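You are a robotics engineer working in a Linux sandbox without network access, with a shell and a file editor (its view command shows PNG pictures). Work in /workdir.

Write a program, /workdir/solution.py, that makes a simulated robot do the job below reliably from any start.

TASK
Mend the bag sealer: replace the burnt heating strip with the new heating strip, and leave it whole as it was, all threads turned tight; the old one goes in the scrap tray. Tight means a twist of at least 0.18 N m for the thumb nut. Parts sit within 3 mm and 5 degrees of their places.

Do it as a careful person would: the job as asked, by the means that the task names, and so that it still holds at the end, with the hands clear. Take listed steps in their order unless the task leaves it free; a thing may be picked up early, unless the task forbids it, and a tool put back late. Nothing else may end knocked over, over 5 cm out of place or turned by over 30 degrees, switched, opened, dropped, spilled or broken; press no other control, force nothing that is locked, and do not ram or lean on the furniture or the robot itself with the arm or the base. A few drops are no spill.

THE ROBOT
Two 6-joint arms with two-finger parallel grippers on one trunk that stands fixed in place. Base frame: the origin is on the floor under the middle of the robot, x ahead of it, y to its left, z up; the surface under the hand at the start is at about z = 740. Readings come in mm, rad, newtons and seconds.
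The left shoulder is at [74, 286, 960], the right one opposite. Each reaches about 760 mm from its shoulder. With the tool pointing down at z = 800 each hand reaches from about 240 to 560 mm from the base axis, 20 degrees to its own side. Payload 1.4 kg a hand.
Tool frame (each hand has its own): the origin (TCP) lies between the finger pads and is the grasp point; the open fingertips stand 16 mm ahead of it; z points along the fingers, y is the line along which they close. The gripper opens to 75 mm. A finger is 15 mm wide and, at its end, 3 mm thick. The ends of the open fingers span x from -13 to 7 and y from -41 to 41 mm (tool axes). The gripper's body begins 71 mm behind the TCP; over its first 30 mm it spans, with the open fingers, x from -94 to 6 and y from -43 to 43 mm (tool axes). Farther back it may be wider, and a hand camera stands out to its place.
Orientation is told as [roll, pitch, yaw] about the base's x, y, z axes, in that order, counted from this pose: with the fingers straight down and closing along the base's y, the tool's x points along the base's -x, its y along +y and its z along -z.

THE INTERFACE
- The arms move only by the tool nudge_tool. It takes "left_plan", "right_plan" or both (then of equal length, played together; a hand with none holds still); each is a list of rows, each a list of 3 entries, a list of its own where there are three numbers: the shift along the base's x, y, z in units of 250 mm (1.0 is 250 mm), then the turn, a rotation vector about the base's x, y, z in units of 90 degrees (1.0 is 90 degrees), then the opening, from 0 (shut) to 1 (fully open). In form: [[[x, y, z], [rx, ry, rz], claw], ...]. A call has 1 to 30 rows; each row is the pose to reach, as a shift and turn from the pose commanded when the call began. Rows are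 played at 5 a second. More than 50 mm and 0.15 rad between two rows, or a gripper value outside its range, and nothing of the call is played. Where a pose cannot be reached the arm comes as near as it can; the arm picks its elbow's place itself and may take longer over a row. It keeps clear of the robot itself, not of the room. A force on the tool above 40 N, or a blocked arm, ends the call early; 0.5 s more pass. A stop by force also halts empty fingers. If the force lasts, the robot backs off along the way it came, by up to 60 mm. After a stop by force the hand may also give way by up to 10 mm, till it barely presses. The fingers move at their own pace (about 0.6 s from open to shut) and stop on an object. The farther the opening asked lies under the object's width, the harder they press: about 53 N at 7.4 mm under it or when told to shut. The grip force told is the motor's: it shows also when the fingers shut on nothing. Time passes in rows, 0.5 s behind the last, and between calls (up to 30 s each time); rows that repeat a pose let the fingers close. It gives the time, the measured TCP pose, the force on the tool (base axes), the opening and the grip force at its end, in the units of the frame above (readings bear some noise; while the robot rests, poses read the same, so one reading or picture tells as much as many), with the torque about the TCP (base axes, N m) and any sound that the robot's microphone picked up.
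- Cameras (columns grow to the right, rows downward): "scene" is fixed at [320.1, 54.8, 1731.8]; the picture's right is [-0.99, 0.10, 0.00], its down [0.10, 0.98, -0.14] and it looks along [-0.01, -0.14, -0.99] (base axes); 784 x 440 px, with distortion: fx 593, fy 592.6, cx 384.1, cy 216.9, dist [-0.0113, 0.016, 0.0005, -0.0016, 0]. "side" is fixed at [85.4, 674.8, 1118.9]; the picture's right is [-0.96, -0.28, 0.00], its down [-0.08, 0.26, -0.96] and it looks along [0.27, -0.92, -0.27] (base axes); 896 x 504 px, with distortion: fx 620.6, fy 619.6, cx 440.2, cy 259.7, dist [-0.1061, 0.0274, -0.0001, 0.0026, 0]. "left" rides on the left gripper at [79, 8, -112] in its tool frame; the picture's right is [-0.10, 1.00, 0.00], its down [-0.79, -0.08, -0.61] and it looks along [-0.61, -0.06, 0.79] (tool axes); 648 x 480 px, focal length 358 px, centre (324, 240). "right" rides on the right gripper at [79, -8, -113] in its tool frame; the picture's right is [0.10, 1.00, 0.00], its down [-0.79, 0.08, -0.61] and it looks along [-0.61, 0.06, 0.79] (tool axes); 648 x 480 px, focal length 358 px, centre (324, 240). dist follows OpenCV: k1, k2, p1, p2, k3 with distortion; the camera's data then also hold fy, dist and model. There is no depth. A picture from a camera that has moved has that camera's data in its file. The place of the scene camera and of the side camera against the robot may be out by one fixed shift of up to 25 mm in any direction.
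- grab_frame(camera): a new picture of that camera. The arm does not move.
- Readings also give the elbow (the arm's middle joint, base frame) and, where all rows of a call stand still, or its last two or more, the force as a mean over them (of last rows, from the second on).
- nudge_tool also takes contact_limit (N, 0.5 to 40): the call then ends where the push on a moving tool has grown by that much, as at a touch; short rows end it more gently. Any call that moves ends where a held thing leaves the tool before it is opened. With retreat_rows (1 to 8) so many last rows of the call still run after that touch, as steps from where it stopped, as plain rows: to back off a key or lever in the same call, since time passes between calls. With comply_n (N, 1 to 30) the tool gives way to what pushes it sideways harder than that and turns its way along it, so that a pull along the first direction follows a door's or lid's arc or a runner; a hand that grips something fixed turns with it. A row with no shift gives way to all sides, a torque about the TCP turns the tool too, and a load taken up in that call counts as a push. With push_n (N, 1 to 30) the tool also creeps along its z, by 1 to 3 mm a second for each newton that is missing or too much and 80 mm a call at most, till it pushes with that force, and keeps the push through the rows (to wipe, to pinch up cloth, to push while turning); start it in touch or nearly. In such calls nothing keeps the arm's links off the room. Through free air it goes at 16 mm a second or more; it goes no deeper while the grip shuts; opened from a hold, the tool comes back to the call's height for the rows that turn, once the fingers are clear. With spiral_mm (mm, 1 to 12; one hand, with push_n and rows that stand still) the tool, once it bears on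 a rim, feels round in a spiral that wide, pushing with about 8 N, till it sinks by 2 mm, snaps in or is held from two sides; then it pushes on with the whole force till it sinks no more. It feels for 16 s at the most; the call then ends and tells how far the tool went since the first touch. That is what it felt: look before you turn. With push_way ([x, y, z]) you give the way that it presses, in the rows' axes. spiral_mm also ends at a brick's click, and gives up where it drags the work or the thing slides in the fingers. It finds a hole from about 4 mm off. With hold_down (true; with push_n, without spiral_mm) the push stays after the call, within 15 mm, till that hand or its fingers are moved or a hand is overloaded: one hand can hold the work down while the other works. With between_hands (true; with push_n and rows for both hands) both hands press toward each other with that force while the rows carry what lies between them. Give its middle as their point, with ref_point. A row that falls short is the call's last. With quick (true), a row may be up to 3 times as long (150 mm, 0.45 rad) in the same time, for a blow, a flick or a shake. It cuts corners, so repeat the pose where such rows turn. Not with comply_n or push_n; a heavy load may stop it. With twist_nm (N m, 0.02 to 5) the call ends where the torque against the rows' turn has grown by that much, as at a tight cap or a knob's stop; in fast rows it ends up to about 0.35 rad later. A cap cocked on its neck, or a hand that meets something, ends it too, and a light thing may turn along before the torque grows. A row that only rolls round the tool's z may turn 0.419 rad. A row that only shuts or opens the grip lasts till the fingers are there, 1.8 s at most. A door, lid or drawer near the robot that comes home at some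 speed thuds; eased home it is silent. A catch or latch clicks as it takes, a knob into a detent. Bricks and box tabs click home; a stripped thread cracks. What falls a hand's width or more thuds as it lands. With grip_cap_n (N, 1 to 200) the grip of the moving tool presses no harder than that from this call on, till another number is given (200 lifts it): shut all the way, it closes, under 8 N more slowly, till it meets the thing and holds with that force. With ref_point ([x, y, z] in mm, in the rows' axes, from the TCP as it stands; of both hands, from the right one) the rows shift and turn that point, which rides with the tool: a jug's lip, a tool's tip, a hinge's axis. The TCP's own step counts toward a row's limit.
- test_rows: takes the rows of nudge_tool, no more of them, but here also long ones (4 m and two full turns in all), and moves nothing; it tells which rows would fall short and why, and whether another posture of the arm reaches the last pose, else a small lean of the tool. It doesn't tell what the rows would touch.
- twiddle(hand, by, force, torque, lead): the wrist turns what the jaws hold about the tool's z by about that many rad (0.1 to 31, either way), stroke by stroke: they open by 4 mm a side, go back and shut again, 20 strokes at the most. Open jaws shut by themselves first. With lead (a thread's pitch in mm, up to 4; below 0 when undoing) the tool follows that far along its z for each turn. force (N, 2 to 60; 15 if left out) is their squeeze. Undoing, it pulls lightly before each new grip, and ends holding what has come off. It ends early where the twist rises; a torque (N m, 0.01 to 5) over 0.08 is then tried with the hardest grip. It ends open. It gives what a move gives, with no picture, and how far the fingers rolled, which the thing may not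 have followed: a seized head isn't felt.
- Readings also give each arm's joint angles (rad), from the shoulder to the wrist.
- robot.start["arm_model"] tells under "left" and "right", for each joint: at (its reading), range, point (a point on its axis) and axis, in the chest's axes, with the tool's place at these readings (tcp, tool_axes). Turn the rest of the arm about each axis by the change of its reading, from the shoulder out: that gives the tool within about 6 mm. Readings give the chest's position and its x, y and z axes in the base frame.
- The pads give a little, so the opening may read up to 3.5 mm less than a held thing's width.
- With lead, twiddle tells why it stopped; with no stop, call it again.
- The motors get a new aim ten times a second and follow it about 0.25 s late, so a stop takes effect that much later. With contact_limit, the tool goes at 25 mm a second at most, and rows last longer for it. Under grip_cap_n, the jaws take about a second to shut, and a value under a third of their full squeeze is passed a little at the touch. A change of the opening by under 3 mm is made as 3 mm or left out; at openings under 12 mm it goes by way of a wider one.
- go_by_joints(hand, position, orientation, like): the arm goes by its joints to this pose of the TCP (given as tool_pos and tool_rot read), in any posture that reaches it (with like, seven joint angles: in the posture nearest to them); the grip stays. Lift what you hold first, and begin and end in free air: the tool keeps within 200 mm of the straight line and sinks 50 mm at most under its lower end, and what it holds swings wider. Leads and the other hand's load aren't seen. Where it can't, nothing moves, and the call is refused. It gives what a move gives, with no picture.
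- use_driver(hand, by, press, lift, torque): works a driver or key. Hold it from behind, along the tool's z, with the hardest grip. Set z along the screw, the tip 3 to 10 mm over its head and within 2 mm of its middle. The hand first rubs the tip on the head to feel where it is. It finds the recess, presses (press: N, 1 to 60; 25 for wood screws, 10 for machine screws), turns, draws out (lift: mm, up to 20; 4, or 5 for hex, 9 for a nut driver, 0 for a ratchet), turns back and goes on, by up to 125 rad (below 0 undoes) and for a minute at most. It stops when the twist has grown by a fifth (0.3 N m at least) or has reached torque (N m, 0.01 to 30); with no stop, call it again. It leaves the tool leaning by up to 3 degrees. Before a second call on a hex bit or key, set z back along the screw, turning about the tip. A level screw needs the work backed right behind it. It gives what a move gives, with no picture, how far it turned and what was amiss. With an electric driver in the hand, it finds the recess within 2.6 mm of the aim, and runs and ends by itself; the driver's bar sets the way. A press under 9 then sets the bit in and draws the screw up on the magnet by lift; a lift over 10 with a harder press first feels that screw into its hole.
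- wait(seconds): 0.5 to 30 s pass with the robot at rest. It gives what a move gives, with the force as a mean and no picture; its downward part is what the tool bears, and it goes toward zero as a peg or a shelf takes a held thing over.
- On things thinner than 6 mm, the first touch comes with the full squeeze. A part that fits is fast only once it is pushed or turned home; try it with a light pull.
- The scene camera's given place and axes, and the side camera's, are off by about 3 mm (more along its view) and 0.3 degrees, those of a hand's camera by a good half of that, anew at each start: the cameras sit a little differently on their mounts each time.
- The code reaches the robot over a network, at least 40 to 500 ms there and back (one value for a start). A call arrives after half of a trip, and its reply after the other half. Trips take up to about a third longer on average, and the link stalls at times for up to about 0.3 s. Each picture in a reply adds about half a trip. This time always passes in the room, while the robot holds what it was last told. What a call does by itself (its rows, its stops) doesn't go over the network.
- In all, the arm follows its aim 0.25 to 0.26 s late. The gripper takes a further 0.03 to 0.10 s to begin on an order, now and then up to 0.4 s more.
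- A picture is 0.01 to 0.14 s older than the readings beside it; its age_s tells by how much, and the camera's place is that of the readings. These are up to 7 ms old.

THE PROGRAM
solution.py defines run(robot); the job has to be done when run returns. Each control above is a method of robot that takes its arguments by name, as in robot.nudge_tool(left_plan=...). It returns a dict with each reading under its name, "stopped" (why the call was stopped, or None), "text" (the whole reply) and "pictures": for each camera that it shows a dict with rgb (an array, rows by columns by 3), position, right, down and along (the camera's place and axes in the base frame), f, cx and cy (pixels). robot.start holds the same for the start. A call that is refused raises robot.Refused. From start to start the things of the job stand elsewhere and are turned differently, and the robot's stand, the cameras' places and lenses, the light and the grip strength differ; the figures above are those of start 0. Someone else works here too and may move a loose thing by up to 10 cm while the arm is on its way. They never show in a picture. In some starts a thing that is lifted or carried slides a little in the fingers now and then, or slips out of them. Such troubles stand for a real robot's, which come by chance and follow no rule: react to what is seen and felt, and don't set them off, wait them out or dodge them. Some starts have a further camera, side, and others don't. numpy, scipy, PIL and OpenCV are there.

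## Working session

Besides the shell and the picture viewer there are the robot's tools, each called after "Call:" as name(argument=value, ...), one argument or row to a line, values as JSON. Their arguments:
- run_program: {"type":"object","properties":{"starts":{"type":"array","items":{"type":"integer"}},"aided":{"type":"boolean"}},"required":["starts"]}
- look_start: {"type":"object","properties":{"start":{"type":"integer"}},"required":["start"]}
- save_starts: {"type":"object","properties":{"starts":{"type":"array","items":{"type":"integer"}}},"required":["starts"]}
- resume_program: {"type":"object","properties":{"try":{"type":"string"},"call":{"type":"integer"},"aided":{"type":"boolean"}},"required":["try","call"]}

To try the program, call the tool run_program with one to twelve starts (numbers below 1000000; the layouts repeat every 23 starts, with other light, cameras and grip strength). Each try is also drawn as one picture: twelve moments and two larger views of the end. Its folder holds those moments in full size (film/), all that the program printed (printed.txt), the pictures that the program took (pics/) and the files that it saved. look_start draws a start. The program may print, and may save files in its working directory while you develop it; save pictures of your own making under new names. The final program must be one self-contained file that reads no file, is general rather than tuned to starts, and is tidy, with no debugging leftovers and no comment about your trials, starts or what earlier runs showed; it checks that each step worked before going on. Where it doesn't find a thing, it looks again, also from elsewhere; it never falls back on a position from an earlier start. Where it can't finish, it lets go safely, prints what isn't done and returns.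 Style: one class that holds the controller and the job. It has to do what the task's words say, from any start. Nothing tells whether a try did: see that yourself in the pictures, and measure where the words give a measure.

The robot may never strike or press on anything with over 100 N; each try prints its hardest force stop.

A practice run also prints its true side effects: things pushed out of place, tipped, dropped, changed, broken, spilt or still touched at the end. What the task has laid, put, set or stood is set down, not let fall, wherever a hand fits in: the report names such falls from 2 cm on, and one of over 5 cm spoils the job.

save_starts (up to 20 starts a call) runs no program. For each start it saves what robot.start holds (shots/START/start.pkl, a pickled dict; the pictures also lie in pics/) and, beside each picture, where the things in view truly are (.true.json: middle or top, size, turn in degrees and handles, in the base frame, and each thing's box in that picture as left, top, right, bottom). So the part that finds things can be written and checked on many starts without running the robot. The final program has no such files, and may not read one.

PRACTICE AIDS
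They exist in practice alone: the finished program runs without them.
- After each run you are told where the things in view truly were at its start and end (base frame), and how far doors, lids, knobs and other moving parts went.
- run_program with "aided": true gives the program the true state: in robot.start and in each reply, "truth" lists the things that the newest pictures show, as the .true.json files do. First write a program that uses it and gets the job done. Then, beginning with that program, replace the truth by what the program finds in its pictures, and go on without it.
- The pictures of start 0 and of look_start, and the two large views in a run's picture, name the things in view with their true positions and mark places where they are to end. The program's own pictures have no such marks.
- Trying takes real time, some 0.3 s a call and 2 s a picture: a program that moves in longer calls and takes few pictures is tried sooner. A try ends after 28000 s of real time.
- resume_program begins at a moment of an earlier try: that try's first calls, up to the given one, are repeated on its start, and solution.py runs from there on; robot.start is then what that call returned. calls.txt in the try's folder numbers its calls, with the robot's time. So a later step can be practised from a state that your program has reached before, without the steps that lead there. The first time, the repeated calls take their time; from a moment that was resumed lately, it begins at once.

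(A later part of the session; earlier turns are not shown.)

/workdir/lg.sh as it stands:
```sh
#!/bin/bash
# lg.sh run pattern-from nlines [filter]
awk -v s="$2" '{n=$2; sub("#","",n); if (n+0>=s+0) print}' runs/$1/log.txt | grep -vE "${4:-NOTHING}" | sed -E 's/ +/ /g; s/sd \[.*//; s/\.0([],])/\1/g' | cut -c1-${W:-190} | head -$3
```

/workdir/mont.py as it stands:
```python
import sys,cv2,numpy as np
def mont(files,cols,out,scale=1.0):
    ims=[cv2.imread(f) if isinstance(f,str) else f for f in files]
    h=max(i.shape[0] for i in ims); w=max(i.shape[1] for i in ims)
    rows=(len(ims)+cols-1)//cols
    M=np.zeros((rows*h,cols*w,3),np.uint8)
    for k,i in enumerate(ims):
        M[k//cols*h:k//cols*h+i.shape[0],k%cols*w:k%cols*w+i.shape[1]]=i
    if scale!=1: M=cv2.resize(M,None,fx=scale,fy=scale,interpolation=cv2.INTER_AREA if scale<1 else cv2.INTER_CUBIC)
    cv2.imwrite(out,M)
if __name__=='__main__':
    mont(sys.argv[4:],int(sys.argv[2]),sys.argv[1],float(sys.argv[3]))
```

View /workdir/v/a.png

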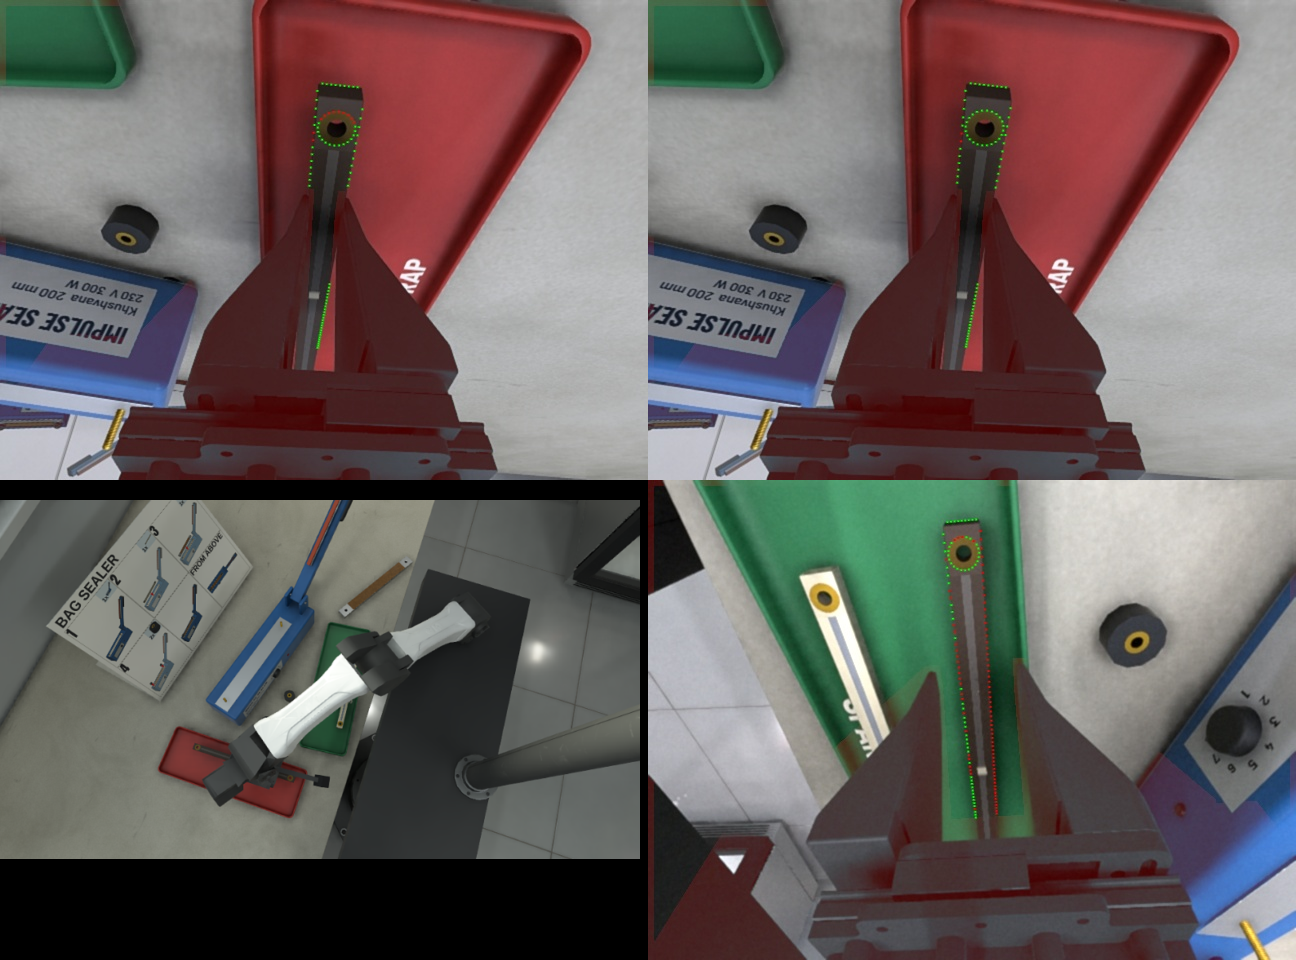

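```bash
cd /workdir && W=170 ./lg.sh 021_start6 347 95 "grab_frame|span 12|CHECK"
```

```text
 827.7 #347 nudge l n4 d[ 0.1 0.1 27.9] r[-0. -0.2 -0. ] -> [492.9, 12, 873.3] F[-0.6, 0.3, 0.2] M[0, 0, 0.02] w36.8 0N 
 827.7 #347 > screw_on rear
 827.7 #347 > plan_turning rear
 827.7 #347 plan right lean 15.0 -66.18 38.82
 827.7 #347 > fetch rear
 827.7 #347 > approach rear
 831.8 #348 nudge l n15 d[-266.8 387.8 117.5] r[-5.5 25.9 26.2] -> [227.7, 400.6, 996.6] F[-1.1, -0.7, -0.8] M[0.01, -0.02, 0] w36.8 0N 
 835.1 #349 nudge r n12 d[ 128.2 279.5 -201.4] r[ 6. -14. 35.7] -> [376.8, -56.5, 794.9] F[-1.7, 0, -0.1] M[0.01, 0, -0.03] w45.5 0N 
 835.1 #350 locate 139 nut_model span 8 share 0.87 chg [-0.92 3.1 0.63 0.06 -0.18 -0. ] 
 837.0 #351 nudge r n2 d[ -2.7 2. -10.8] r[-0.3 0. 0.6] -> [374.2, -54.3, 783.9] F[0.6, -0.6, 0.5] M[-0.01, 0.03, -0.03] w37.4 0N 
 839.1 #352 nudge r n6 d[ 0.1 -0. -18.9] r[ 0. -0.1 -0.1] {'contact_limit': 15} -> [374.7, -54.2, 770.3] F[-2, -0.5, 4] M[0.03, -0.36, -0.04] w37.4 0N 
 840.5 #353 nudge r n3 d[ 0. 0. -5.2] r[-0. -0. -0.] {'contact_limit': 15} -> [374.1, -52.8, 767.8] F[-2.4, 0, 4.9] M[0, -0.4, -0.03] w37.4 0N 
 841.8 #354 nudge r n2 d[ 0. 0. -2.6] r[-0. -0. -0.] {'contact_limit': 15} -> [374.2, -52.9, 767.4] F[-4.5, -2.5, 7.6] M[0.07, -0.63, -0.07] w37.4 0N 
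 843.5 #355 nudge r n3 d[ 0. 0. -0.] r[ 0. -0. -0.] -> [375.6, -52.5, 766.9] F[-1.7, -0.5, 6.3] M[-0.09, -0.02, -0.03] w23.8 53N 
 843.5 #355 > lift
 846.6 #356 nudge r n11 d[ 1.2 1.8 37.5] r[ 0.3 -0.6 0.3] -> [372.7, -54.1, 789.2] F[-0.4, -0.1, -0.7] M[0.04, 0.03, 0.02] w23.8 54N 
 846.6 #356 > start_nut rear
 849.5 #357 nudge r n10 d[ 71.4 -141. 92.2] r[ 0.4 -0.7 -22.4] -> [444.9, -194.7, 885.9] F[-0.8, -0.3, -0.7] M[0.02, -0.01, 0.03] w23.8 54N 
 849.5 #358 locate 140 nut_model span 3.0 share 0.79 chg [ 0.06 0.1 -0.2 0.26 -0.48 -0. ] 
 849.5 #358 held [2.6 0.1 8.8] [-179.7 -15.2 -179.7]
 849.5 #358 locate 142 sealer_model span 8 share 0.72 chg [-2.56 2.84 5.69 1.77 1.52 -0.94] 
 849.5 #358 > onto_stud
 852.0 #359 nudge r n4 d[ -2.5 -1.3 -11.2] r[-0.5 1.2 0. ] -> [443, -195.2, 874.8] F[0.6, 0.7, -0.3] M[0.03, -0.01, -0.01] w23.8 54N 
 852.0 #360 locate 143 nut_model span 3.0 share 0.79 chg [ 0.12 0.1 -0.25 0.23 -0.51 -0. ] 
 852.0 #360 held [2.5 0.1 8.8] [-179.7 -15.2 -179.7]
 852.0 #360 locate 145 sealer_model span 8 share 0.75 chg [-1.42 2.35 5.47 1.56 1.52 -0.46] 
 852.0 #360 above [ -1.69 -1.09 -13.4 ] 0.01
 854.0 #361 nudge r n2 d[-1.2 -0.7 0.6] r[-0.3 0.5 0.3] -> [441.2, -196, 874.4] F[-0.3, 0.4, -0.7] M[0, -0.02, 0.03] w23.8 54N 
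 854.0 #362 locate 146 nut_model span 3.0 share 0.78 chg [ 0.19 0.1 -0.31 0.21 -0.5 -0. ] 
 854.0 #362 held [2.5 0.1 8.9] [-179.8 -15.2 -179.7]
 854.0 #362 locate 148 sealer_model span 8 share 0.75 chg [-1.3 1.66 5.09 1.37 1.41 -0.43] 
 854.0 #362 above [ 0.12 -0.63 -12.85] 0.01
 859.3 #363 nudge r n18 d[ 0.2 -0.4 -13.6] r[-0.3 0.2 0.3] -> [442.1, -196.5, 864.3] F[0.3, 1, 2.5] M[-0.04, 0.06, -0.01] w23.8 54N 
 859.3 #364 locate 149 nut_model span 3.0 share 0.75 chg [-0.03 0.1 -0.15 0.26 -0.46 -0. ] 
 859.3 #364 held [2.6 0.1 8.7] [-179.7 -15.2 -179.7]
 859.3 #364 locate 151 sealer_model span 8 share 0.76 chg [-0.89 2.59 5.49 0.89 1.47 -0.47] 
 859.3 #364 down 0.8 [-1.31 0.46 -2.24]
 862.0 #365 nudge r n5 d[-1.3 0.4 1.6] r[-1. 0.1 25.3] {'quick': True} -> [443, -197.7, 864.6] F[1.2, 0.5, 0.8] M[-0.03, 0.01, -0.02] w23.8 54N 
 865.0 #366 nudge r n11 d[ 1.6 -0.9 -0.6] r[ 3.3 -0.2 -104.8] {'quick': True} -> [444.7, -196.3, 863.7] F[-1.1, -0.1, -0.2] M[0, -0.01, -0.05] w23.8 54N 
 866.9 #367 nudge r n5 d[-0.2 -0.1 10.1] r[-0. -0. 0.] -> [440.9, -196.7, 867.8] F[-0.2, -0.2, 0.3] M[0.02, 0.02, -0.02] w23.8 54N 
 868.8 #368 nudge r n5 d[-0.2 -0. 8.1] r[ 0. -0. 0.] -> [440.8, -196.9, 874.6] F[-0.1, -0.4, -0.3] M[0.03, 0, -0.01] w23.8 54N 
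 868.8 #369 locate 152 nut_model span 3.0 share 0.81 chg [ 0.17 0.1 -0.37 0.26 -0.76 -0. ] 
 868.8 #369 held [2.5 0.1 9. ] [-179.7 -14.9 -179.7]
 868.8 #369 locate 154 sealer_model span 8 share 0.84 chg [ 3.68 -2.87 1.67 1.36 0.3 0.54] 
 868.8 #369 > onto_stud
 872.9 #370 nudge r n12 d[ 5.3 3.8 -7.6] r[-2.3 0.6 80.1] -> [447.3, -193.7, 871.2] F[-0.8, -0.1, -0.2] M[0, -0.03, -0.06] w23.8 54N 
 872.9 #371 locate 155 nut_model span 3.0 share 0.78 chg [ 0.14 0.07 -0.36 0.24 -0.61 -0. ] 
 872.9 #371 held [2.5 0. 9. ] [-179.7 -15.1 -179.7]
 872.9 #371 locate 157 sealer_model span 8 share 0.74 chg [-3.12 4.8 4.32 1.13 1.11 -0.78] 
 872.9 #371 above [-5.45 -1.32 -9.57] 0.01
 875.1 #372 nudge r n3 d[-5.2 -1.7 3.7] r[ 0.1 -0.3 0.3] -> [442.5, -195.2, 873] F[0.9, -0.4, -0.8] M[-0.02, 0.01, 0.01] w23.8 54N 
 875.1 #373 locate 158 nut_model span 3.0 share 0.76 chg [ 0.14 0.09 -0.35 0.28 -0.66 -0. ] 
 875.1 #373 held [2.6 0.1 8.9] [-179.7 -15. -179.7]
 875.1 #373 locate 160 sealer_model span 8 share 0.73 chg [-1.28 2. 5.22 0.71 1.25 -0.39] 
 875.1 #373 above [ -1.47 -0.1 -10.06] -0.0
 877.1 #374 nudge r n2 d[-1.2 -0.2 2.5] r[ 0.3 -0.4 -0.1] -> [440.6, -195.4, 876.1] F[-0.1, 0.6, -0.5] M[-0.02, 0.02, 0.02] w23.8 54N 
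 877.1 #375 locate 161 nut_model span 3.0 share 0.71 chg [ 0.15 0.1 -0.35 0.14 -0.64 -0. ] 
 877.1 #375 held [2.5 0.1 8.9] [-179.8 -15. -179.7]
 877.1 #375 locate 163 sealer_model span 8 share 0.73 chg [-1.29 1.16 4.25 1.11 0.99 -0.42] 
 877.1 #375 above [ 0.74 -0.67 -13.45] 0.0
 882.5 #376 nudge r n18 d[ 1. -0.5 -14.4] r[-0.3 0.2 0.1] -> [442.1, -195.5, 864.5] F[-0.8, -0.6, -0.9] M[0, 0, 0.01] w23.8 53N 
 882.5 #377 locate 164 nut_model span 3.0 share 0.74 chg [ 0.02 0.09 -0.26 0.32 -0.67 -0. ] 
 882.5 #377 held [2.6 0.1 8.8] [-179.7 -15. -179.7]
 882.5 #377 locate 166 sealer_model span 8 share 0.73 chg [-1.35 1.86 3.59 0.69 0.93 -0.36] 
 882.5 #377 down 0.8 [-1.27 -0.55 -2.44]
 885.0 #378 nudge r n4 d[-1.1 -0.1 0.6] r[-0.8 0.1 25.2] {'quick': True} -> [441.1, -196.3, 864.5] F[-1.1, 0.3, -0.2] M[0, 0.01, 0.01] w23.8 54N 
 888.0 #379 nudge r n11 d[ 0.4 -0.8 -0.6] r[ 2.3 -0.4 -104.9] {'quick': True} -> [441.1, -196.6, 864] F[0.9, 0.1, 0.5] M[-0.01, 0.02, -0.01] w23.8 54N 
 890.0 #380 nudge r n5 d[-0.3 -0.1 10.2] r[-0. -0. 0.] -> [440.1, -196.6, 869.7] F[0.3, -0.2, -0.1] M[0.01, 0.02, 0] w23.8 54N 
 891.8 #381 nudge r n5 d[-0.2 -0.1 8.1] r[ 0. -0. 0.] -> [439.4, -196.6, 877.7] F[-1, 0.3, -1] M[-0.01, 0.01, -0.01] w23.8 54N 
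 891.8 #382 locate 167 nut_model span 3.0 share 0.82 chg [ 0.21 0.08 -0.46 0.21 -0.81 -0. ] 
 891.8 #382 held [2.5 0.1 9.1] [-179.8 -14.9 -179.7]
 891.8 #382 locate 169 sealer_model span 8 share 0.85 chg [ 3.97 -4.15 0.32 0.75 0.14 0.43] 
 891.8 #382 > onto_stud
 895.9 #383 nudge r n12 d[ 6.8 3.7 -7.5] r[-1.5 0.5 79.9] -> [448.2, -193.6, 874.3] F[0.3, 0.1, -0.7] M[0.01, -0.01, 0] w23.8 54N 
 895.9 #384 locate 170 nut_model span 3.0 share 0.85 chg [-0.03 0.06 -0.25 0.27 -0.64 -0. ] 
 895.9 #384 held [2.7 0. 8.8] [-179.7 -15. -179.7]
 895.9 #384 locate 172 sealer_model span 8 share 0.75 chg [-3.29 4.38 2.21 0.83 0.44 -0.43] 
 895.9 #384 above [ -5.54 -1.5 -13.44] 0.0
 898.1 #385 nudge r n3 d[-4.9 -1.8 1.2] r[0. 0.3 0.1] -> [441.6, -195.1, 874] F[0.4, -0.1, -0.8] M[-0.03, -0.01, -0.01] w23.8 54N 
 898.1 #386 locate 173 nut_model span 3.0 share 0.76 chg [-0.03 0.07 -0.25 0.18 -0.69 -0. ] 
 898.1 #386 held [2.7 0. 8.8] [-179.8 -15. -179.7]
 898.1 #386 locate 175 sealer_model span 8 share 0.78 chg [-1.63 1.04 3.08 1.07 0.75 -0.43] 
 898.1 #386 above [ 0.77 -1.18 -12.1 ] -0.0
 900.2 #387 nudge r n2 d[-0. -1.2 1.5] r[ 0.1 -0.3 -0.1] -> [442.1, -196.2, 874.5] F[-0.6, 0.5, -0.2] M[0.03, 0, 0] w23.8 54N 
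 900.2 #388 locate 176 nut_model span 3.0 share 0.84 chg [ 0.01 0.06 -0.3 0.23 -0.68 -0. ] 
 900.2 #388 held [2.7 0. 8.9] [-179.7 -15. -179.7]
 900.2 #388 locate 178 sealer_model span 8 share 0.76 chg [-1.26 1.02 3.61 0.56 0.86 -0.4 ] 
 900.2 #388 above [ -0.03 -0.22 -11.79] -0.0
 905.4 #389 nudge r n18 d[ 0.2 -0. -12.9] r[-0. -0.2 -0. ] -> [443, -195.5, 865.2] F[-0.1, -0.1, -0.3] M[0.02, 0.02, 0] w23.8 54N 
 905.4 #390 locate 179 nut_model span 3.0 share 0.7 chg [-0.09 0.09 -0.21 0.26 -0.66 -0. ] 
 905.4 #390 held [2.7 0.1 8.7] [-179.7 -15. -179.7]
 905.4 #390 locate 181 sealer_model span 8 share 0.75 chg [-0.54 2.22 2.96 0.28 0.66 -0.21] 
 905.4 #390 down 0.8 [-1.83 -0.09 -3.02]
 907.9 #391 nudge r n4 d[-1.3 0.8 0.6] r[-0.5 0.1 25.2] {'quick': True} -> [441.3, -195.7, 864.7] F[-2.7, -0.8, -0.5] M[0.01, -0.03, -0.04] w23.8 54N 
 911.0 #392 nudge r n11 d[-0. -0.9 -0.5] r[ 1.7 -0.5 -104.9] {'quick': True} -> [440.9, -195.5, 865.2] F[-0.3, 0.5, -0.3] M[-0.01, -0.02, 0] w23.8 54N 
```

```bash
cd /workdir && grep -E "locate (142|145|151|154|157) " runs/021_start6/log.txt | cut -c1-200; python - <<'E'
import cv2
from mont import mont
ims=[cv2.resize(cv2.imread('runs/021_start6/fit%03d.jpg'%k)[20:400,60:600],None,fx=1.4,fy=1.4,interpolation=cv2.INTER_CUBIC) for k in (142,151,154,157)]
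mont(ims,2,'v/a.png')
E
```

```text
 849.5 #358   locate 142 sealer_model span 8 share 0.72 chg [-2.56  2.84  5.69  1.77  1.52 -0.94] sd [0.19 0.31 0.55 0.19 0.14 0.08]
 852.0 #360   locate 145 sealer_model span 8 share 0.75 chg [-1.42  2.35  5.47  1.56  1.52 -0.46] sd [0.23 0.36 0.62 0.18 0.15 0.09]
 859.3 #364   locate 151 sealer_model span 8 share 0.76 chg [-0.89  2.59  5.49  0.89  1.47 -0.47] sd [0.28 0.42 0.71 0.2  0.17 0.1 ]
 868.8 #369   locate 154 sealer_model span 8 share 0.84 chg [ 3.68 -2.87  1.67  1.36  0.3   0.54] sd [0.18 0.26 0.47 0.15 0.44 0.29]
 872.9 #371   locate 157 sealer_model span 8 share 0.74 chg [-3.12  4.8   4.32  1.13  1.11 -0.78] sd [0.23 0.36 0.68 0.21 0.17 0.09]
```

View /workdir/v/a.png

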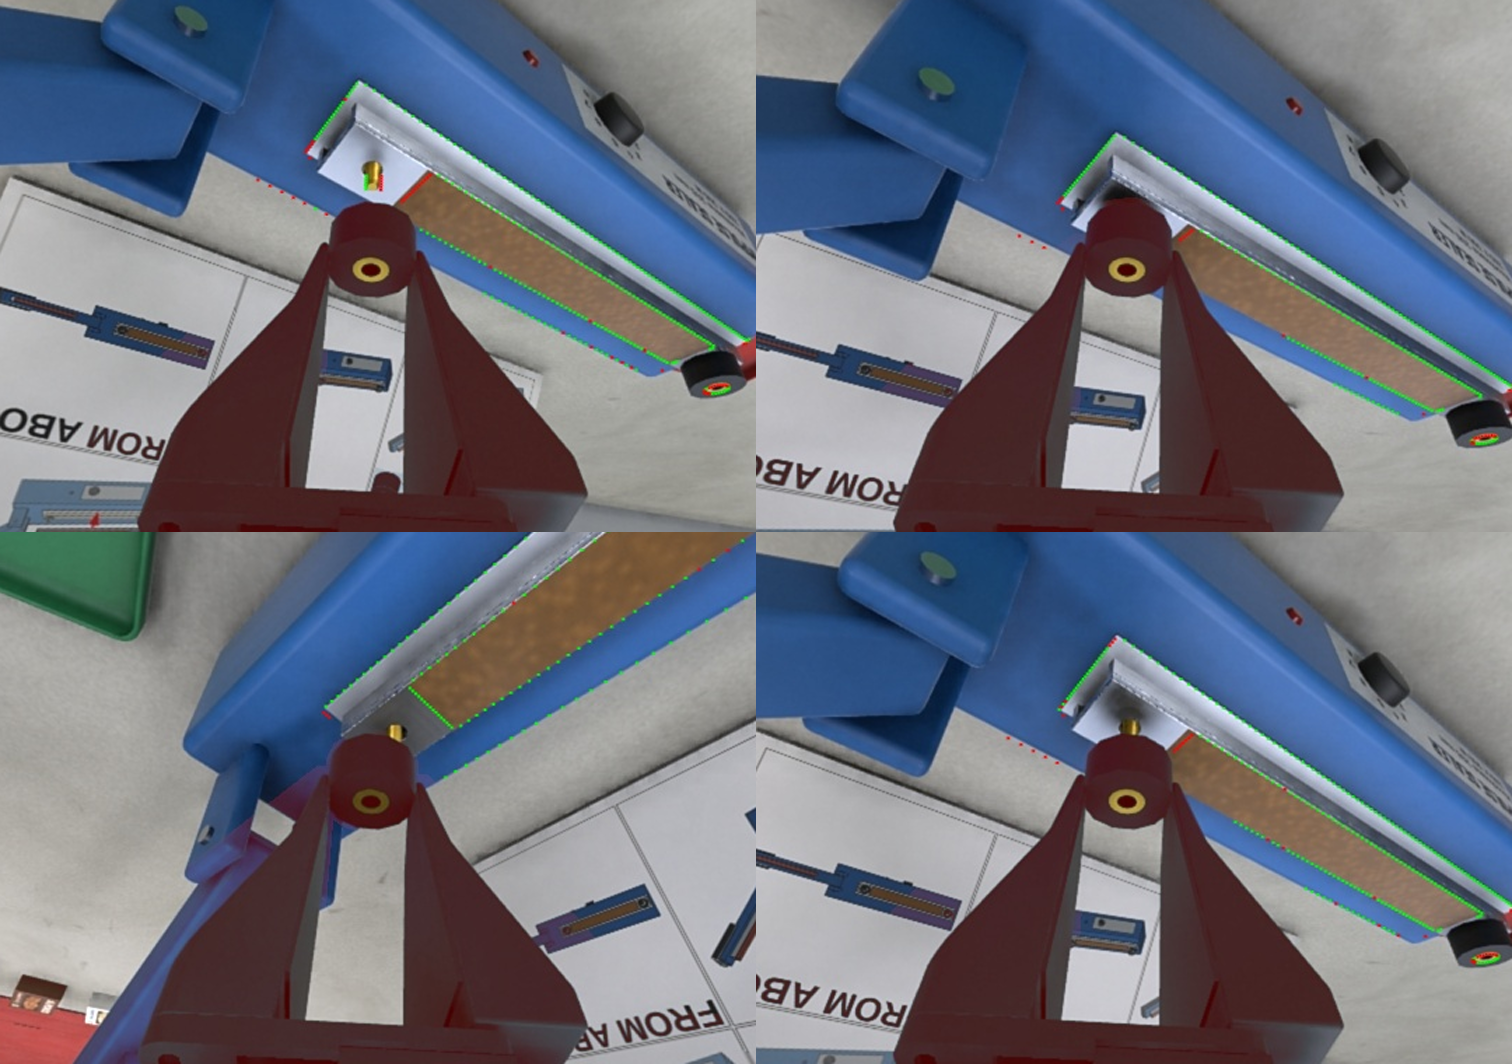

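```bash
cd /workdir && for a in "10 231 12" "4 288 14" "1 473 14"; do set -- $a; W=170 ./lg.sh 021_start$1 $2 $3 "grab_frame|span 12|CHECK|locate"; echo; done
```

```text
 486.0 #231 nudge r n2 d[ 0.5 0.7 -0.4] r[-0.1 0.1 0.1] -> [484.1, -39.9, 863.8] F[-3, -2.1, -0.6] M[0, -0.02, -0.01] w24.2 54N 
 486.0 #232 held [3. 0.1 6.5] [-179.8 -14.3 -180. ]
 486.0 #232 above [ -0.87 0.28 -13.51] 0.0
 490.5 #233 nudge r n18 d[ -0.6 0.5 -13.6] r[0.1 0. 0. ] -> [483.3, -40.5, 855.1] F[-0.8, 0.4, 2.8] M[0.02, 0.05, 0.02] w24.2 54N 
 490.5 #234 held [3.1 0.1 6.4] [-179.6 -13.9 -180. ]
 490.5 #234 down 0.8 [-0.08 1.28 -4.98]
 493.3 #235 nudge r n8 d[-2.3 -0.2 0.7] r[-0.5 0. 68.8] {'quick': True} -> [485.6, -24.2, 858.4] F[0.5, 0.5, 0.6] M[-0.01, -0.05, 0] w0.0 37N ['stopped in row 7 (right ha
 493.3 #235 !! SETBACK start_nut the front nut slipped out of the fingers
 493.3 #235 > regroup
 493.3 #235 > regroup
 494.6 #236 nudge r n3 d[-0. 0. -0.] r[-0. -0. -0.] -> [484.6, -25.8, 857.2] F[-0.8, -0.6, -0.6] M[0.04, -0.01, -0.01] w10.0 0N 
 496.0 #237 nudge r n4 d[-1.3 -1.8 26.8] r[-0.4 0.2 -0.2] -> [481.7, -29.5, 880.2] F[0.2, -0.6, -0.9] M[0.02, -0.02, -0.01] w10.0 0N 

 651.7 #288 held [4.2 0. 5.4] [180. 0.9 179.9]
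 651.7 #288 above [ -0.98 0.3 -19.11] 0.0
 653.2 #289 nudge r n2 d[-0.1 0.4 -2.5] r[-0.4 1.1 0.3] -> [437.7, -125, 870.5] F[-0.4, 0, -0.5] M[0.05, 0.02, -0.06] w23.5 51N 
 653.2 #290 held [4.2 0. 5.4] [-179.9 1.1 179.9]
 653.2 #290 above [ -0.44 0.74 -16.34] -0.0
 657.9 #291 nudge r n18 d[ -0.1 0.3 -15.3] r[-0.2 0.6 -0.1] -> [438.8, -123, 856.6] F[1.1, -0.6, 0.3] M[-0.02, 0, 0.01] w23.5 51N 
 657.9 #292 held [4.2 0.1 5.3] [-179.7 0.8 179.9]
 657.9 #292 down 0.8 [-1.44 -1.52 -2.95]
 660.7 #293 nudge r n9 d[-5.7 1.8 -2.6] r[ 2.8 -3.2 80.1] {'quick': True} -> [439.2, -106.7, 852.1] F[0.4, -0.9, -0.2] M[0, -0.03, 0.02] w0.0 34N ['stopped in row 7 (righ
 660.7 #293 !! SETBACK start_nut the rear nut slipped out of the fingers
 660.7 #293 > regroup
 660.7 #293 > regroup
 662.2 #294 nudge r n3 d[ 0. -0. 0.] r[ 0. 0. -0.] -> [437.2, -107.6, 852.5] F[0, -0.7, 0.3] M[0.04, -0.01, -0.02] w10.1 0N 
 663.6 #295 nudge r n4 d[-2. -0.9 28.4] r[-0.2 0.4 0. ] -> [435.2, -109.7, 880.6] F[-1, -0.9, -1.2] M[-0.02, 0.03, 0] w10.1 0N 

 889.5 #473 nudge r n18 d[ -0.1 -0.2 -14.3] r[-0. -0.1 -0. ] -> [464.5, -147.6, 855.1] F[0.7, 1.3, 3.7] M[-0.19, 0.06, -0.01] w23.7 58N 
 889.5 #474 held [ 3.5 -0. 7.4] [179.9 -1.3 179.9]
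 889.5 #474 down 0.8 [ 0.69 -0.13 -10.02]
 892.5 #475 nudge r n10 d[ 0.4 -0.2 -0.8] r[ 0.1 -1. -0. ] -> [464.2, -147.2, 855.1] F[-0.6, -0.7, 4] M[-0.1, 0.12, 0.03] w23.7 59N 
 892.5 #476 held [3.4 0. 7.4] [-180. -2.2 179.9]
 892.5 #476 down 3.0 [ 0.46 0.01 -7.94]
 895.2 #477 nudge r n9 d[-5.4 2.8 4.6] r[-4.7 -2.4 79.8] {'quick': True} -> [471.2, -127.2, 852.3] F[-0.2, -0.1, 0] M[0.02, -0.01, 0] w0.0 45N ['stopped in row 7 (right h
 895.2 #477 !! SETBACK start_nut the rear nut slipped out of the fingers
 895.2 #477 > regroup
 895.2 #477 > regroup
 896.6 #478 nudge r n3 d[-0. -0. -0.] r[ 0. -0. 0.] -> [470.2, -127.5, 851.9] F[0.5, 0.1, 0.1] M[0.02, -0.02, 0.01] w9.9 0N 
 898.0 #479 nudge r n4 d[-0.6 -0.1 27.4] r[-0.1 0.1 0.1] -> [467.3, -130.1, 876] F[0, 0.5, -0.3] M[0.02, -0.03, 0.02] w9.9 0N 
 898.0 #479 > find_things
 901.0 #480 nudge r n12 d[-219.2 -211.4 103.7] r[ 0.8 5.2 -80.3] -> [249.9, -341.6, 981.3] F[0.5, -0.2, 0.6] M[0, -0.01, -0.02] w9.9 0N 
```

```bash
cd /workdir && W=170 ./lg.sh 021_start14 246 60 "grab_frame|span 30|CHECK|held"
```

```text
 568.6 #246 nudge r n5 d[ -0.2 0.3 -16.2] r[ 0. -0.1 0.3] {'contact_limit': 15} -> [282.8, -442.2, 755.1] F[-0.1, 0, 4.2] M[0.04, 0.09, -0.02] w31.8 0N ['stops so far: 1'
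 570.2 #247 nudge r n3 d[ 0. 0. -0.] r[ 0. 0. -0.] -> [282.6, -441.8, 755.1] F[-0.1, -0.5, 3.9] M[0.07, 0.01, 0] w23.4 52N ['stops so far: 1']
 570.2 #247 > lift
 572.8 #248 nudge r n9 d[ 1.2 -1.3 29.6] r[-0.1 -0. -0. ] -> [282, -442.1, 777.8] F[-0.6, 0, -1.3] M[-0.05, -0.01, -0.02] w23.4 52N ['stops so far: 1']
 578.3 #249 nudge r n22 d[200.8 282.1 98.2] r[-0.5 0.3 5.4] -> [483.5, -159.6, 878.8] F[0.1, -0.3, -0.3] M[-0.07, 0.02, 0.03] w23.4 52N ['stops so far: 1']
 578.3 #250 locate 75 cover_model span 6 share 0.86 chg [ 1.51 0.28 1.85 -0.29 -0.27 0.24] 
 578.3 #250 locate 77 sealer_model span 8 share 0.93 chg [-0.3 -0.82 -0.62 0.25 0.27 -0.13] 
 578.3 #250 > onto_stud
 580.9 #251 nudge r n6 d[ 0.1 -3.2 -24. ] r[ 4.8 -0.5 -0.6] -> [482.3, -165.1, 851.2] F[0.5, -0.4, -1.1] M[-0.08, 0.03, -0.01] w23.4 52N ['stops so far: 1']
 580.9 #252 locate 78 cover_model span 6 share 0.86 chg [ 1.5 0.29 1.88 -0.37 -0.26 0.24] 
 580.9 #252 locate 80 sealer_model span 8 share 0.92 chg [ 0.09 -0.42 0.31 0.31 0.01 -0.06] 
 580.9 #252 above [ 1.55 2.63 -13.85] 0.0
 582.8 #253 nudge r n2 d[0.8 1.6 2.8] r[ 0.6 -0.8 -0. ] -> [483.1, -163.9, 852.9] F[0.8, 0.6, -1] M[-0.03, 0.02, 0] w23.4 52N ['stops so far: 1']
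 582.8 #254 locate 81 cover_model span 6 share 0.83 chg [ 1.63 0.35 1.58 -0.52 -0.26 0.22] 
 582.8 #254 locate 83 sealer_model span 8 share 0.92 chg [ 0.41 0.19 0.3 0.27 0.12 -0. ] 
 582.8 #254 above [ 0.38 1.52 -14.48] 0.0
 584.8 #255 nudge r n2 d[-0. 0.8 1.5] r[-0.1 0.2 0.1] -> [482.4, -163.1, 853] F[0.2, 0, -1] M[-0.02, 0.02, 0.01] w23.4 52N ['stops so far: 1']
 584.8 #256 locate 84 cover_model span 6 share 0.86 chg [ 1.57 0.29 1.76 -0.37 -0.31 0.25] 
 584.8 #256 locate 86 sealer_model span 8 share 0.92 chg [0.72 0.47 0.23 0.29 0.11 0.06] 
 584.8 #256 above [ 0.83 1.39 -14.81] 0.0
 586.7 #257 nudge r n2 d[0.1 1. 1. ] r[-0.1 -0.1 0.1] -> [482.8, -162.4, 854.5] F[0.5, -0.3, -1.9] M[-0.02, 0.01, -0.01] w23.4 52N ['stops so far: 1']
 586.7 #258 locate 87 cover_model span 6 share 0.86 chg [ 1.58 0.29 1.71 -0.49 -0.29 0.25] 
 586.7 #258 locate 89 sealer_model span 8 share 0.92 chg [1.01 0.4 0.07 0.22 0.1 0.12] 
 586.7 #258 above [ 0.45 1.24 -16.33] 0.0
 591.8 #259 nudge r n18 d[ 0.2 0.9 -13.7] r[-0.1 0.2 0.2] -> [484.4, -161.1, 847.5] F[-0.7, -0.2, 0.9] M[-0.1, -0.01, 0] w23.4 52N ['stops so far: 1']
 591.8 #260 locate 90 cover_model span 6 share 0.86 chg [ 1.87 0.22 1.24 -0.46 -0.56 0.33] 
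 591.8 #260 locate 92 sealer_model span 8 share 0.93 chg [-0.28 0.04 -0.22 0.02 0.08 -0.01] 
 591.8 #260 down 0.8 [-1.75 -1.15 -8.96]
 591.8 #260 astray -0.27 0.0
 593.6 #261 nudge r n2 d[-0.1 -1.2 0.2] r[-0.3 0.1 -0.4] -> [484.6, -162.5, 847.4] F[-2.7, -0.8, -0.1] M[-0.04, 0.03, 0.03] w23.4 52N ['stops so far: 1']
 593.6 #262 locate 93 cover_model span 6 share 0.86 chg [ 1.95 0.23 1.12 -0.39 -0.6 0.33] 
 593.6 #262 locate 95 sealer_model span 8 share 0.91 chg [-0.61 -0.21 -0.28 -0.01 0.16 -0.06] 
 593.6 #262 astray -0.09 -0.21
 599.5 #263 nudge r n22 d[ 0.1 0.8 -4.6] r[-6.4 1.7 0.2] -> [489, -157.2, 846.3] F[1.6, 1.2, 2.1] M[0.13, 0.03, -0.01] w23.4 52N ['stops so far: 1']
 599.5 #264 locate 96 cover_model span 6 share 0.8 chg [ 1.77 0.27 0.6 -0.36 -0.33 0.17] 
 599.5 #264 locate 98 sealer_model span 8 share 0.92 chg [-0.14 0.39 0.36 -0.16 0.32 0.13] 
 599.5 #264 both [ 5.6 -5.83 10.63 -0.94 -0.13 -0.57]
 602.3 #265 nudge r n6 d[-0.4 0.3 -4.6] r[ 1.2 -0.4 0.3] -> [487.6, -159, 845.9] F[0.4, 0.4, 3.2] M[-0.15, 0.1, 0] w23.4 52N ['stops so far: 1']
 603.5 #266 nudge r n2 d[ 4.8 2.1 13.4] r[ 0.5 -1.5 0.1] -> [486.9, -158.6, 848.9] F[-1, -0.2, -0.2] M[-0.06, -0.01, 0.03] w23.4 52N ['stops so far: 1']
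 605.0 #267 nudge r n3 d[-0. 0. -0.] r[ 0. 0. -0.] -> [489.6, -158, 852] F[0.3, -0.3, 0] M[0, -0.01, 0.03] w32.4 0N ['stops so far: 1']
 606.8 #268 nudge r n5 d[ 1.9 1. 34.1] r[ 0.1 -0.4 -0. ] -> [490.7, -158, 881.8] F[0.2, -0.5, -0.6] M[-0.03, 0.04, 0.01] w32.4 0N ['stops so far: 1']
 610.0 #269 nudge r n12 d[-252.6 -181.2 112.1] r[ 0.4 1.8 -74.7] -> [238, -339.1, 996.4] F[1.2, -0.6, -0.1] M[0, -0.01, 0] w32.4 0N ['stops so far: 1']
 613.7 #270 nudge l n14 d[ 253.5 -360.8 -88.4] r[ -1.2 -15.4 -54.3] -> [485.5, 40.6, 905.3] F[-2.7, 1.4, -1.2] M[0.01, 0, 0] w75.0 0N ['stops so far: 1']
 613.7 #271 > check_seat cover
 613.7 #271 locate 99 sealer_model span 8 share 0.74 chg [ 0.27 0.75 0.65 0.15 -0.07 0.12] 
 613.7 #271 locate 100 cover_model span 2 share 0.19 chg [-0. -2.15 2.17 -0.06 -0.02 -0.04] 
 613.7 #271 locate 101 cover_model span 2 share 0.18 chg [ 0.13 -2.16 2.2 -0.06 1.07 2.49] 
 613.7 #271 seated 0.19 [-0. -2.29 2.25]
 613.7 #271 !! SETBACK check_seat the strip cover isn't down on both studs
 613.7 #271 > regroup
 613.7 #271 > regroup
 613.7 #271 > find_things
 617.9 #272 nudge l n14 d[-254.2 361.2 88.3] r[ 1.1 15.8 54.3] -> [229.6, 398.5, 991] F[0.4, 0.4, -0.1] M[0, 0, 0.04] w75.0 0N ['stops so far: 1']
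 617.9 #275 locate 102 sealer_model span 10 share 0.58 chg [-1.44 0.26 -0.63 -0.01 -0.01 -1.08] 
 617.9 #275 locate 103 old_strip_model span 6 share 0.5 chg [1.91 0.09 0.04 0.01 0. 0.2 ] 
 617.9 #275 locate 104 old_strip_model span 6 share 0.53 chg [ 8.39 0.41 0.04 0.01 -0. 0.14] 
 617.9 #275 locate 105 old_strip_model span 6 share 0.37 chg [-2.65 -4.33 0.01 0. 0. -0.75] 
 617.9 #275 locate 106 nut_model span 6 share 0.87 chg [ 0.15 -1.1 -0.01 -0. 0. 0. ] 
 617.9 #275 locate 107 nut_model span 6 share 0.89 chg [ 0.22 -0.94 -0.01 0. -0. 0. ] 
 617.9 #275 shift [ 9.23 -7.01 7.43] mount [ 0.05 -0.61 0.08] [-0.37 0.54 1.04] {'spares': '[320. -68. 744.] [ 0. 0. 94.]', 'scrap': '[408. 268. 744.] [ 0. 0. 168.]', 'co
```

```bash
cd /workdir && W=200 ./lg.sh 021_start6 494 45 "grab_frame|span 30|CHECK|locate.*(strip|cover)"; W=260 ./lg.sh 021_start9 22 8 "grab_frame|span 30|locate"
```

```text
1085.0 #494 nudge r n5 d[-0.3 -0.1 8.2] r[ 0. -0. 0.] -> [440, -196.2, 873.3] F[-0.2, -0.6, 0.7] M[0.01, 0.01, -0.02] w23.8 55N 
1085.0 #494 !! SETBACK start_nut the thread doesn't take the rear nut
1085.0 #494 > regroup
1085.0 #494 > regroup
1087.4 #495 nudge r n8 d[-1.8 -0.6 26.1] r[-0.3 0.6 -0.1] -> [438.6, -195.9, 899.7] F[-0.1, 0.8, -1.2] M[0.02, 0, 0] w23.8 54N 
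1090.5 #496 nudge r n11 d[-197.2 -141.9 103.6] r[ 9. 12. 65.8] -> [244.3, -338.2, 1006.4] F[0.1, -0.7, 0] M[-0.01, 0, -0.01] w23.8 54N 
1090.5 #499 locate 283 sealer_model span 10 share 0.94 chg [-0.55 0. -1.3 0.39 0.06 -0.15] 
1090.5 #499 > set_aside
1090.5 #499 > way_to_park rear
1090.5 #499 spot right [ 225. -335. 754.] [ 0. 0. -62.] cpu 0.53
1090.5 #499 > put
1096.1 #500 nudge r n10 d[ -4.9 2.9 -213.2] r[ -7.7 -12. -61.5] -> [239, -335, 795.5] F[-0.8, -0.3, 1.6] M[0.03, 0.04, -0.01] w23.8 54N 
1096.1 #501 locate 284 nut_model span 3.0 share 0.79 chg [-0.44 -0.04 0.14 0.04 0.02 0. ] 
1096.1 #501 locate 285 nut_model span 12 share 0.74 chg [-0.57 -0.06 0.25 -0.03 0.09 0. ] 
1096.1 #501 held [-0. -0. 3.2] [-179.6 -12.8 179.9]
1098.2 #502 nudge r n3 d[ 1.2 -0.6 -17.6] r[-0.2 0.2 -0.1] -> [239.7, -335.8, 777.3] F[-0.1, 0.6, 0.7] M[0.01, -0.04, -0.03] w23.8 54N 
1100.0 #503 nudge r n5 d[ 0.9 -0. -16.3] r[-0.2 0.2 -0. ] {'contact_limit': 15} -> [240.2, -336, 759.9] F[-0.2, 0.6, 0.7] M[-0.02, 0, 0] w23.8 54N 
1101.3 #504 nudge r n2 d[-0.6 -0.3 -1.5] r[-0.4 0.1 0. ] -> [240.3, -336.7, 758.1] F[-0.5, 0.1, 0.6] M[0.02, -0.01, 0.02] w23.8 54N 
1103.0 #505 nudge r n3 d[ 0. -0.1 -0.1] r[ 0. 0. -0.] -> [239.8, -336.9, 758.1] F[0.4, -0.2, -0.2] M[0.02, -0.01, 0.01] w36.8 0N 
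1104.7 #506 nudge r n4 d[-1.7 -0.6 29.1] r[-0.4 0.1 -0.1] -> [236, -336.6, 786] F[-0.8, 0.3, 0] M[-0.03, -0.05, -0.01] w36.8 0N 
1104.7 #506 > find_things
1107.6 #507 nudge r n10 d[ 4.6 -1.4 217. ] r[ 8.6 12.4 61.5] -> [239.7, -338.6, 1003.9] F[-0.6, 0.4, -1.3] M[0, -0.01, -0.03] w36.8 0N 
1107.6 #510 locate 286 sealer_model span 10 share 0.93 chg [-0.6 -0.11 -1.56 0.37 0.06 -0.17] 
1107.6 #510 locate 290 nut_model span 6 share 0.83 chg [ 0.51 -0.94 -0.01 -0. -0. 0. ] 
1107.6 #510 shift [0.29 1.07 9.2 ] mount [-1.78 -2.55 0.46] [ 2.58 -0.19 1.22] {'spares': '[ 280. -128. 744.] [ 0. 0. 96.]', 'scrap': '[440. 136. 744.] [0. 0. 0.]', 'old': '[426.8 117.8 753.1] [0. 0. 
1107.6 #510 > screw_on rear
1107.6 #510 > plan_turning rear
1107.6 #510 plan right lean 15.0 -66.13 38.87
1107.6 #510 > fetch rear
1107.6 #510 > approach rear
1115.3 #511 nudge r n10 d[ 8.5 3.7 -206.2] r[ -7.7 -14.6 -60.9] -> [252.7, -334.5, 798.6] F[-0.2, 0.7, 0.3] M[0.05, 0.01, 0.03] w44.8 0N 
1115.3 #512 locate 291 nut_model span 8 share 0.83 chg [-4.6 -6.11 -7.19 0.18 -0.36 0. ] 
1117.2 #513 nudge r n2 d[-11.7 0.5 -8.5] r[-0.3 0.6 -0.4] -> [239.2, -332.3, 789.4] F[0.6, 0, -0.2] M[0.01, 0.01, -0.03] w44.8 0N 
1117.2 #514 locate 292 nut_model span 8 share 0.87 chg [ 0.97 -0.93 -0.43 0.22 -0.33 -0. ] 
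1119.0 #515 nudge r n2 d[ 1. -2.4 -10. ] r[-0.2 -0.5 0. ] -> [240.4, -336, 780.5] F[0, -0.1, 0.6] M[-0.02, -0.02, -0.04] w36.8 0N 
1120.7 #516 nudge r n6 d[ 1.2 0.1 -21.4] r[ 0.4 0.4 -0. ] {'contact_limit': 15} -> [240.8, -337.4, 766.1] F[-0.6, 0.3, 0.7] M[-0.02, 0.02, -0.03] w36.8 0N ["right hand out of reach, approached as far 
1121.8 #517 nudge r n3 d[ 0.2 -0. -7.4] r[ 0. 0. -0.] {'contact_limit': 15} -> [240.8, -337.3, 766.2] F[0, 0.2, -0.5] M[-0.02, 0.01, -0.01] w36.8 0N ["right hand out of reach, approached as far as the
1123.0 #518 nudge r n2 d[ 0. -0. -1.5] r[ 0. 0. -0.] {'contact_limit': 15} -> [240.8, -337.3, 766.2] F[0.8, -0.7, 0.4] M[-0.01, 0.02, 0.03] w36.8 0N 
1123.0 #518 !! SETBACK approach the fingers don't get around the rear nut
1123.0 #518 > regroup
1123.0 #518 > regroup
1124.8 #519 nudge r n3 d[ 0. -0.1 -0.1] r[ 0. 0. -0.] -> [240.7, -337, 765.7] F[0.4, -0.4, 0.9] M[0.01, 0, -0.02] w46.5 0N 
1126.8 #520 nudge r n6 d[-2.9 -1. 46.8] r[-0.1 0.3 0.1] -> [237.3, -337.7, 811.5] F[1.1, 0.7, 0.4] M[-0.01, -0.03, -0.02] w46.5 0N 
1126.8 #520 > find_things
1129.7 #521 nudge r n10 d[ 3.8 -0.5 195.7] r[ 8.6 14.1 61.3] -> [240.5, -339.4, 1007.3] F[-1.3, 0.3, 0] M[-0.02, -0.01, 0] w46.5 0N 
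 34.2 #23 shift [ 6.56 -1.7 13.08] mount [ 1.44 -0.91 2.22] [ 1.58 1.4 -1.56] {'spares': '[ 268. -160. 744.] [ 0. 0. 88.]', 'scrap': '[324. 148. 744.] [0. 0. 2.]', 'new': '[ 177. -140.4 749. ] [ 0. 0. 90.5]'}
 34.2 #23 CHECKPOINT survey 23
 34.2 #23 > park new
 34.2 #23 > way_to_park new
 34.2 #23 !! SETBACK way_to_park no place to put the new strip down
 34.2 #23 > regroup
 34.2 #23 > regroup
 34.2 #23 > find_things
```

```bash
cd /workdir && grep -n "#516\|#517" runs/021_start6/log.txt | cut -c150-600; sed -n '516,517p' runs/021_start6/calls.txt | cut -c1-300; grep -h "out of reach\|fall short\|as far as" runs/021_start*/log.txt | sed -E 's/ +/ /g' | cut -c1-330 | head -20; cat t13.py
```

```text
-0.03] w36.8 0N ["right hand out of reach, approached as far as the arm can: row 4 (row 4: the arm would meet the robot's body; short by 3.0 mm and 0.0 rad)"]
 w36.8 0N ["right hand out of reach, approached as far as the arm can: row 1 (row 1: the arm would meet the robot's body; short by 4.0 mm and 0.0 rad)"]
516 1120.7 s nudge_tool
517 1121.8 s nudge_tool
 976.5 #431 nudge r n8 d[-2.6 -0.5 30.8] r[ 0.2 0.4 -0.1] -> [245.2, -335.2, 758.0] F[0.6, 0.7, 0.2] M[0.0, 0.01, -0.01] w23.8 53N ["right hand out of reach, approached as far as the arm can: row 1 (row 1: the arm would meet the robot's body; short by 4.0 mm and 0.0 rad)"]
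1120.7 #516 nudge r n6 d[ 1.2 0.1 -21.4] r[ 0.4 0.4 -0. ] {'contact_limit': 15} -> [240.8, -337.4, 766.1] F[-0.6, 0.3, 0.7] M[-0.02, 0.02, -0.03] w36.8 0N ["right hand out of reach, approached as far as the arm can: row 4 (row 4: the arm would meet the robot's body; short by 3.0 mm and 0.0 rad)"]
1121.8 #517 nudge r n3 d[ 0.2 -0. -7.4] r[ 0. 0. -0.] {'contact_limit': 15} -> [240.8, -337.3, 766.2] F[0.0, 0.2, -0.5] M[-0.02, 0.01, -0.01] w36.8 0N ["right hand out of reach, approached as far as the arm can: row 1 (row 1: the arm would meet the robot's body; short by 4.0 mm and 0.0 rad)"]
1142.8 #530 nudge r n6 d[ 1.6 -0.6 -21. ] r[ 0.1 0.2 -0.1] {'contact_limit': 15} -> [240.6, -336.1, 768.5] F[0.5, -0.2, -0.1] M[-0.03, -0.05, 0.01] w36.8 0N ["right hand out of reach, approached as far as the arm can: row 4 (row 4: the arm would meet the robot's body; short by 5.0 mm and 0.0 rad)"]
1143.8 #531 nudge r n3 d[ 0.3 -0.1 -8.9] r[ 0. 0. -0.] {'contact_limit': 15} -> [240.6, -336.1, 768.5] F[0.3, 0.0, -0.6] M[0.01, 0.01, 0.03] w36.8 0N ["right hand out of reach, approached as far as the arm can: row 1 (row 1: the arm would meet the robot's body; short by 5.0 mm and 0.0 rad)"]
1163.3 #543 nudge r n6 d[ 0.9 -0.5 -20.8] r[0.3 0.1 0.2] {'contact_limit': 15} -> [240.9, -334.4, 767.0] F[0.5, 0.5, 0.5] M[0.01, -0.02, 0.01] w36.8 0N ["right hand out of reach, approached as far as the arm can: row 4 (row 4: the arm would meet the robot's body; short by 6.0 mm and 0.0 rad)"]
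1164.4 #544 nudge r n3 d[ 0.3 -0. -8.2] r[ 0. 0. -0.] {'contact_limit': 15} -> [240.9, -334.4, 766.9] F[0.4, 0.5, 0.8] M[0.02, 0.0, -0.01] w36.8 0N ["right hand out of reach, approached as far as the arm can: row 1 (row 1: the arm would meet the robot's body; short by 4.0 mm and 0.0 rad)"]
1185.3 #557 nudge r n6 d[ 0.8 -0.5 -21.4] r[0.2 0.1 0.1] {'contact_limit': 15} -> [241.5, -335.9, 767.7] F[0.5, -0.7, 0.5] M[-0.03, -0.02, 0.0] w36.8 0N ["right hand out of reach, approached as far as the arm can: row 4 (row 4: the arm would meet the robot's body; short by 5.0 mm and 0.0 rad)"]
1186.3 #558 nudge r n3 d[ 0.3 -0.1 -8.9] r[ 0. 0. -0.] {'contact_limit': 15} -> [241.5, -335.9, 767.7] F[0.5, -0.1, 0.2] M[0.04, 0.0, 0.0] w36.8 0N ["right hand out of reach, approached as far as the arm can: row 1 (row 1: the arm would meet the robot's body; short by 5.0 mm and 0.0 rad)"]
1206.2 #570 nudge r n6 d[ 1.2 -0. -21.2] r[0.1 0. 0.3] {'contact_limit': 15} -> [241.8, -337.1, 766.1] F[0.5, 0.2, 0.2] M[0.0, 0.0, 0.0] w36.8 0N ["right hand out of reach, approached as far as the arm can: row 4 (row 4: the arm would meet the robot's body; short by 3.0 mm and 0.0 rad)"]
1207.3 #571 nudge r n3 d[ 0.2 -0. -7.3] r[ 0. 0. -0.] {'contact_limit': 15} -> [241.7, -337.2, 766.1] F[-0.6, 0.3, -0.4] M[0.01, -0.01, -0.02] w36.8 0N ["right hand out of reach, approached as far as the arm can: row 1 (row 1: the arm would meet the robot's body; short by 3.0 mm and 0.0 rad)"]
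1229.0 #584 nudge r n6 d[ 0.9 -0.5 -21.3] r[0.2 0.5 0.2] {'contact_limit': 15} -> [241.2, -335.8, 766.2] F[-0.2, 0.2, 0.3] M[0.01, 0.01, 0.01] w36.8 0N ["right hand out of reach, approached as far as the arm can: row 5 (row 5: the arm would meet the robot's body; short by 6.0 mm and 0.0 rad)"]
1230.1 #585 nudge r n3 d[ 0.2 -0. -7.3] r[ 0. 0. -0.] {'contact_limit': 15} -> [241.2, -335.8, 766.2] F[-0.5, -0.3, 0.2] M[0.02, 0.04, -0.06] w36.8 0N ["right hand out of reach, approached as far as the arm can: row 1 (row 1: the arm would meet the robot's body; short by 4.0 mm and 0.0 rad)"]
import sys; from fake import *
def pp(T): return '%s %s' % (T[:3, 3].round(0), (Rotation.from_matrix(T[:3, :3]@DOWN).as_euler('xyz') / DEG).round(0))
m=Fake(14); d=pickle.load(open('runs/021_start14/ck147.pkl','rb')); m.__dict__.update(d); m.now=dict(m.sent)
print(pp(m.sealer()))
goal=raised(flat((300,-380,751),69.3*DEG)@inv(m.held.pose),28)
P=m.route('right',m.aim('right'),goal,24,m.held); B=m.blocks(['cover'],True)
for p in P:
    b=arm_balls('right',p,24); g=[gap(x[None],m.sealer_blocks()) for x in b]
    print(pp(p),'room %.0f ease %.0f'%(m.room('right',p,24,B),linkage('right',p)[2]),np.argmin(g),round(min(g)), np.round(g[-6:]))
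```

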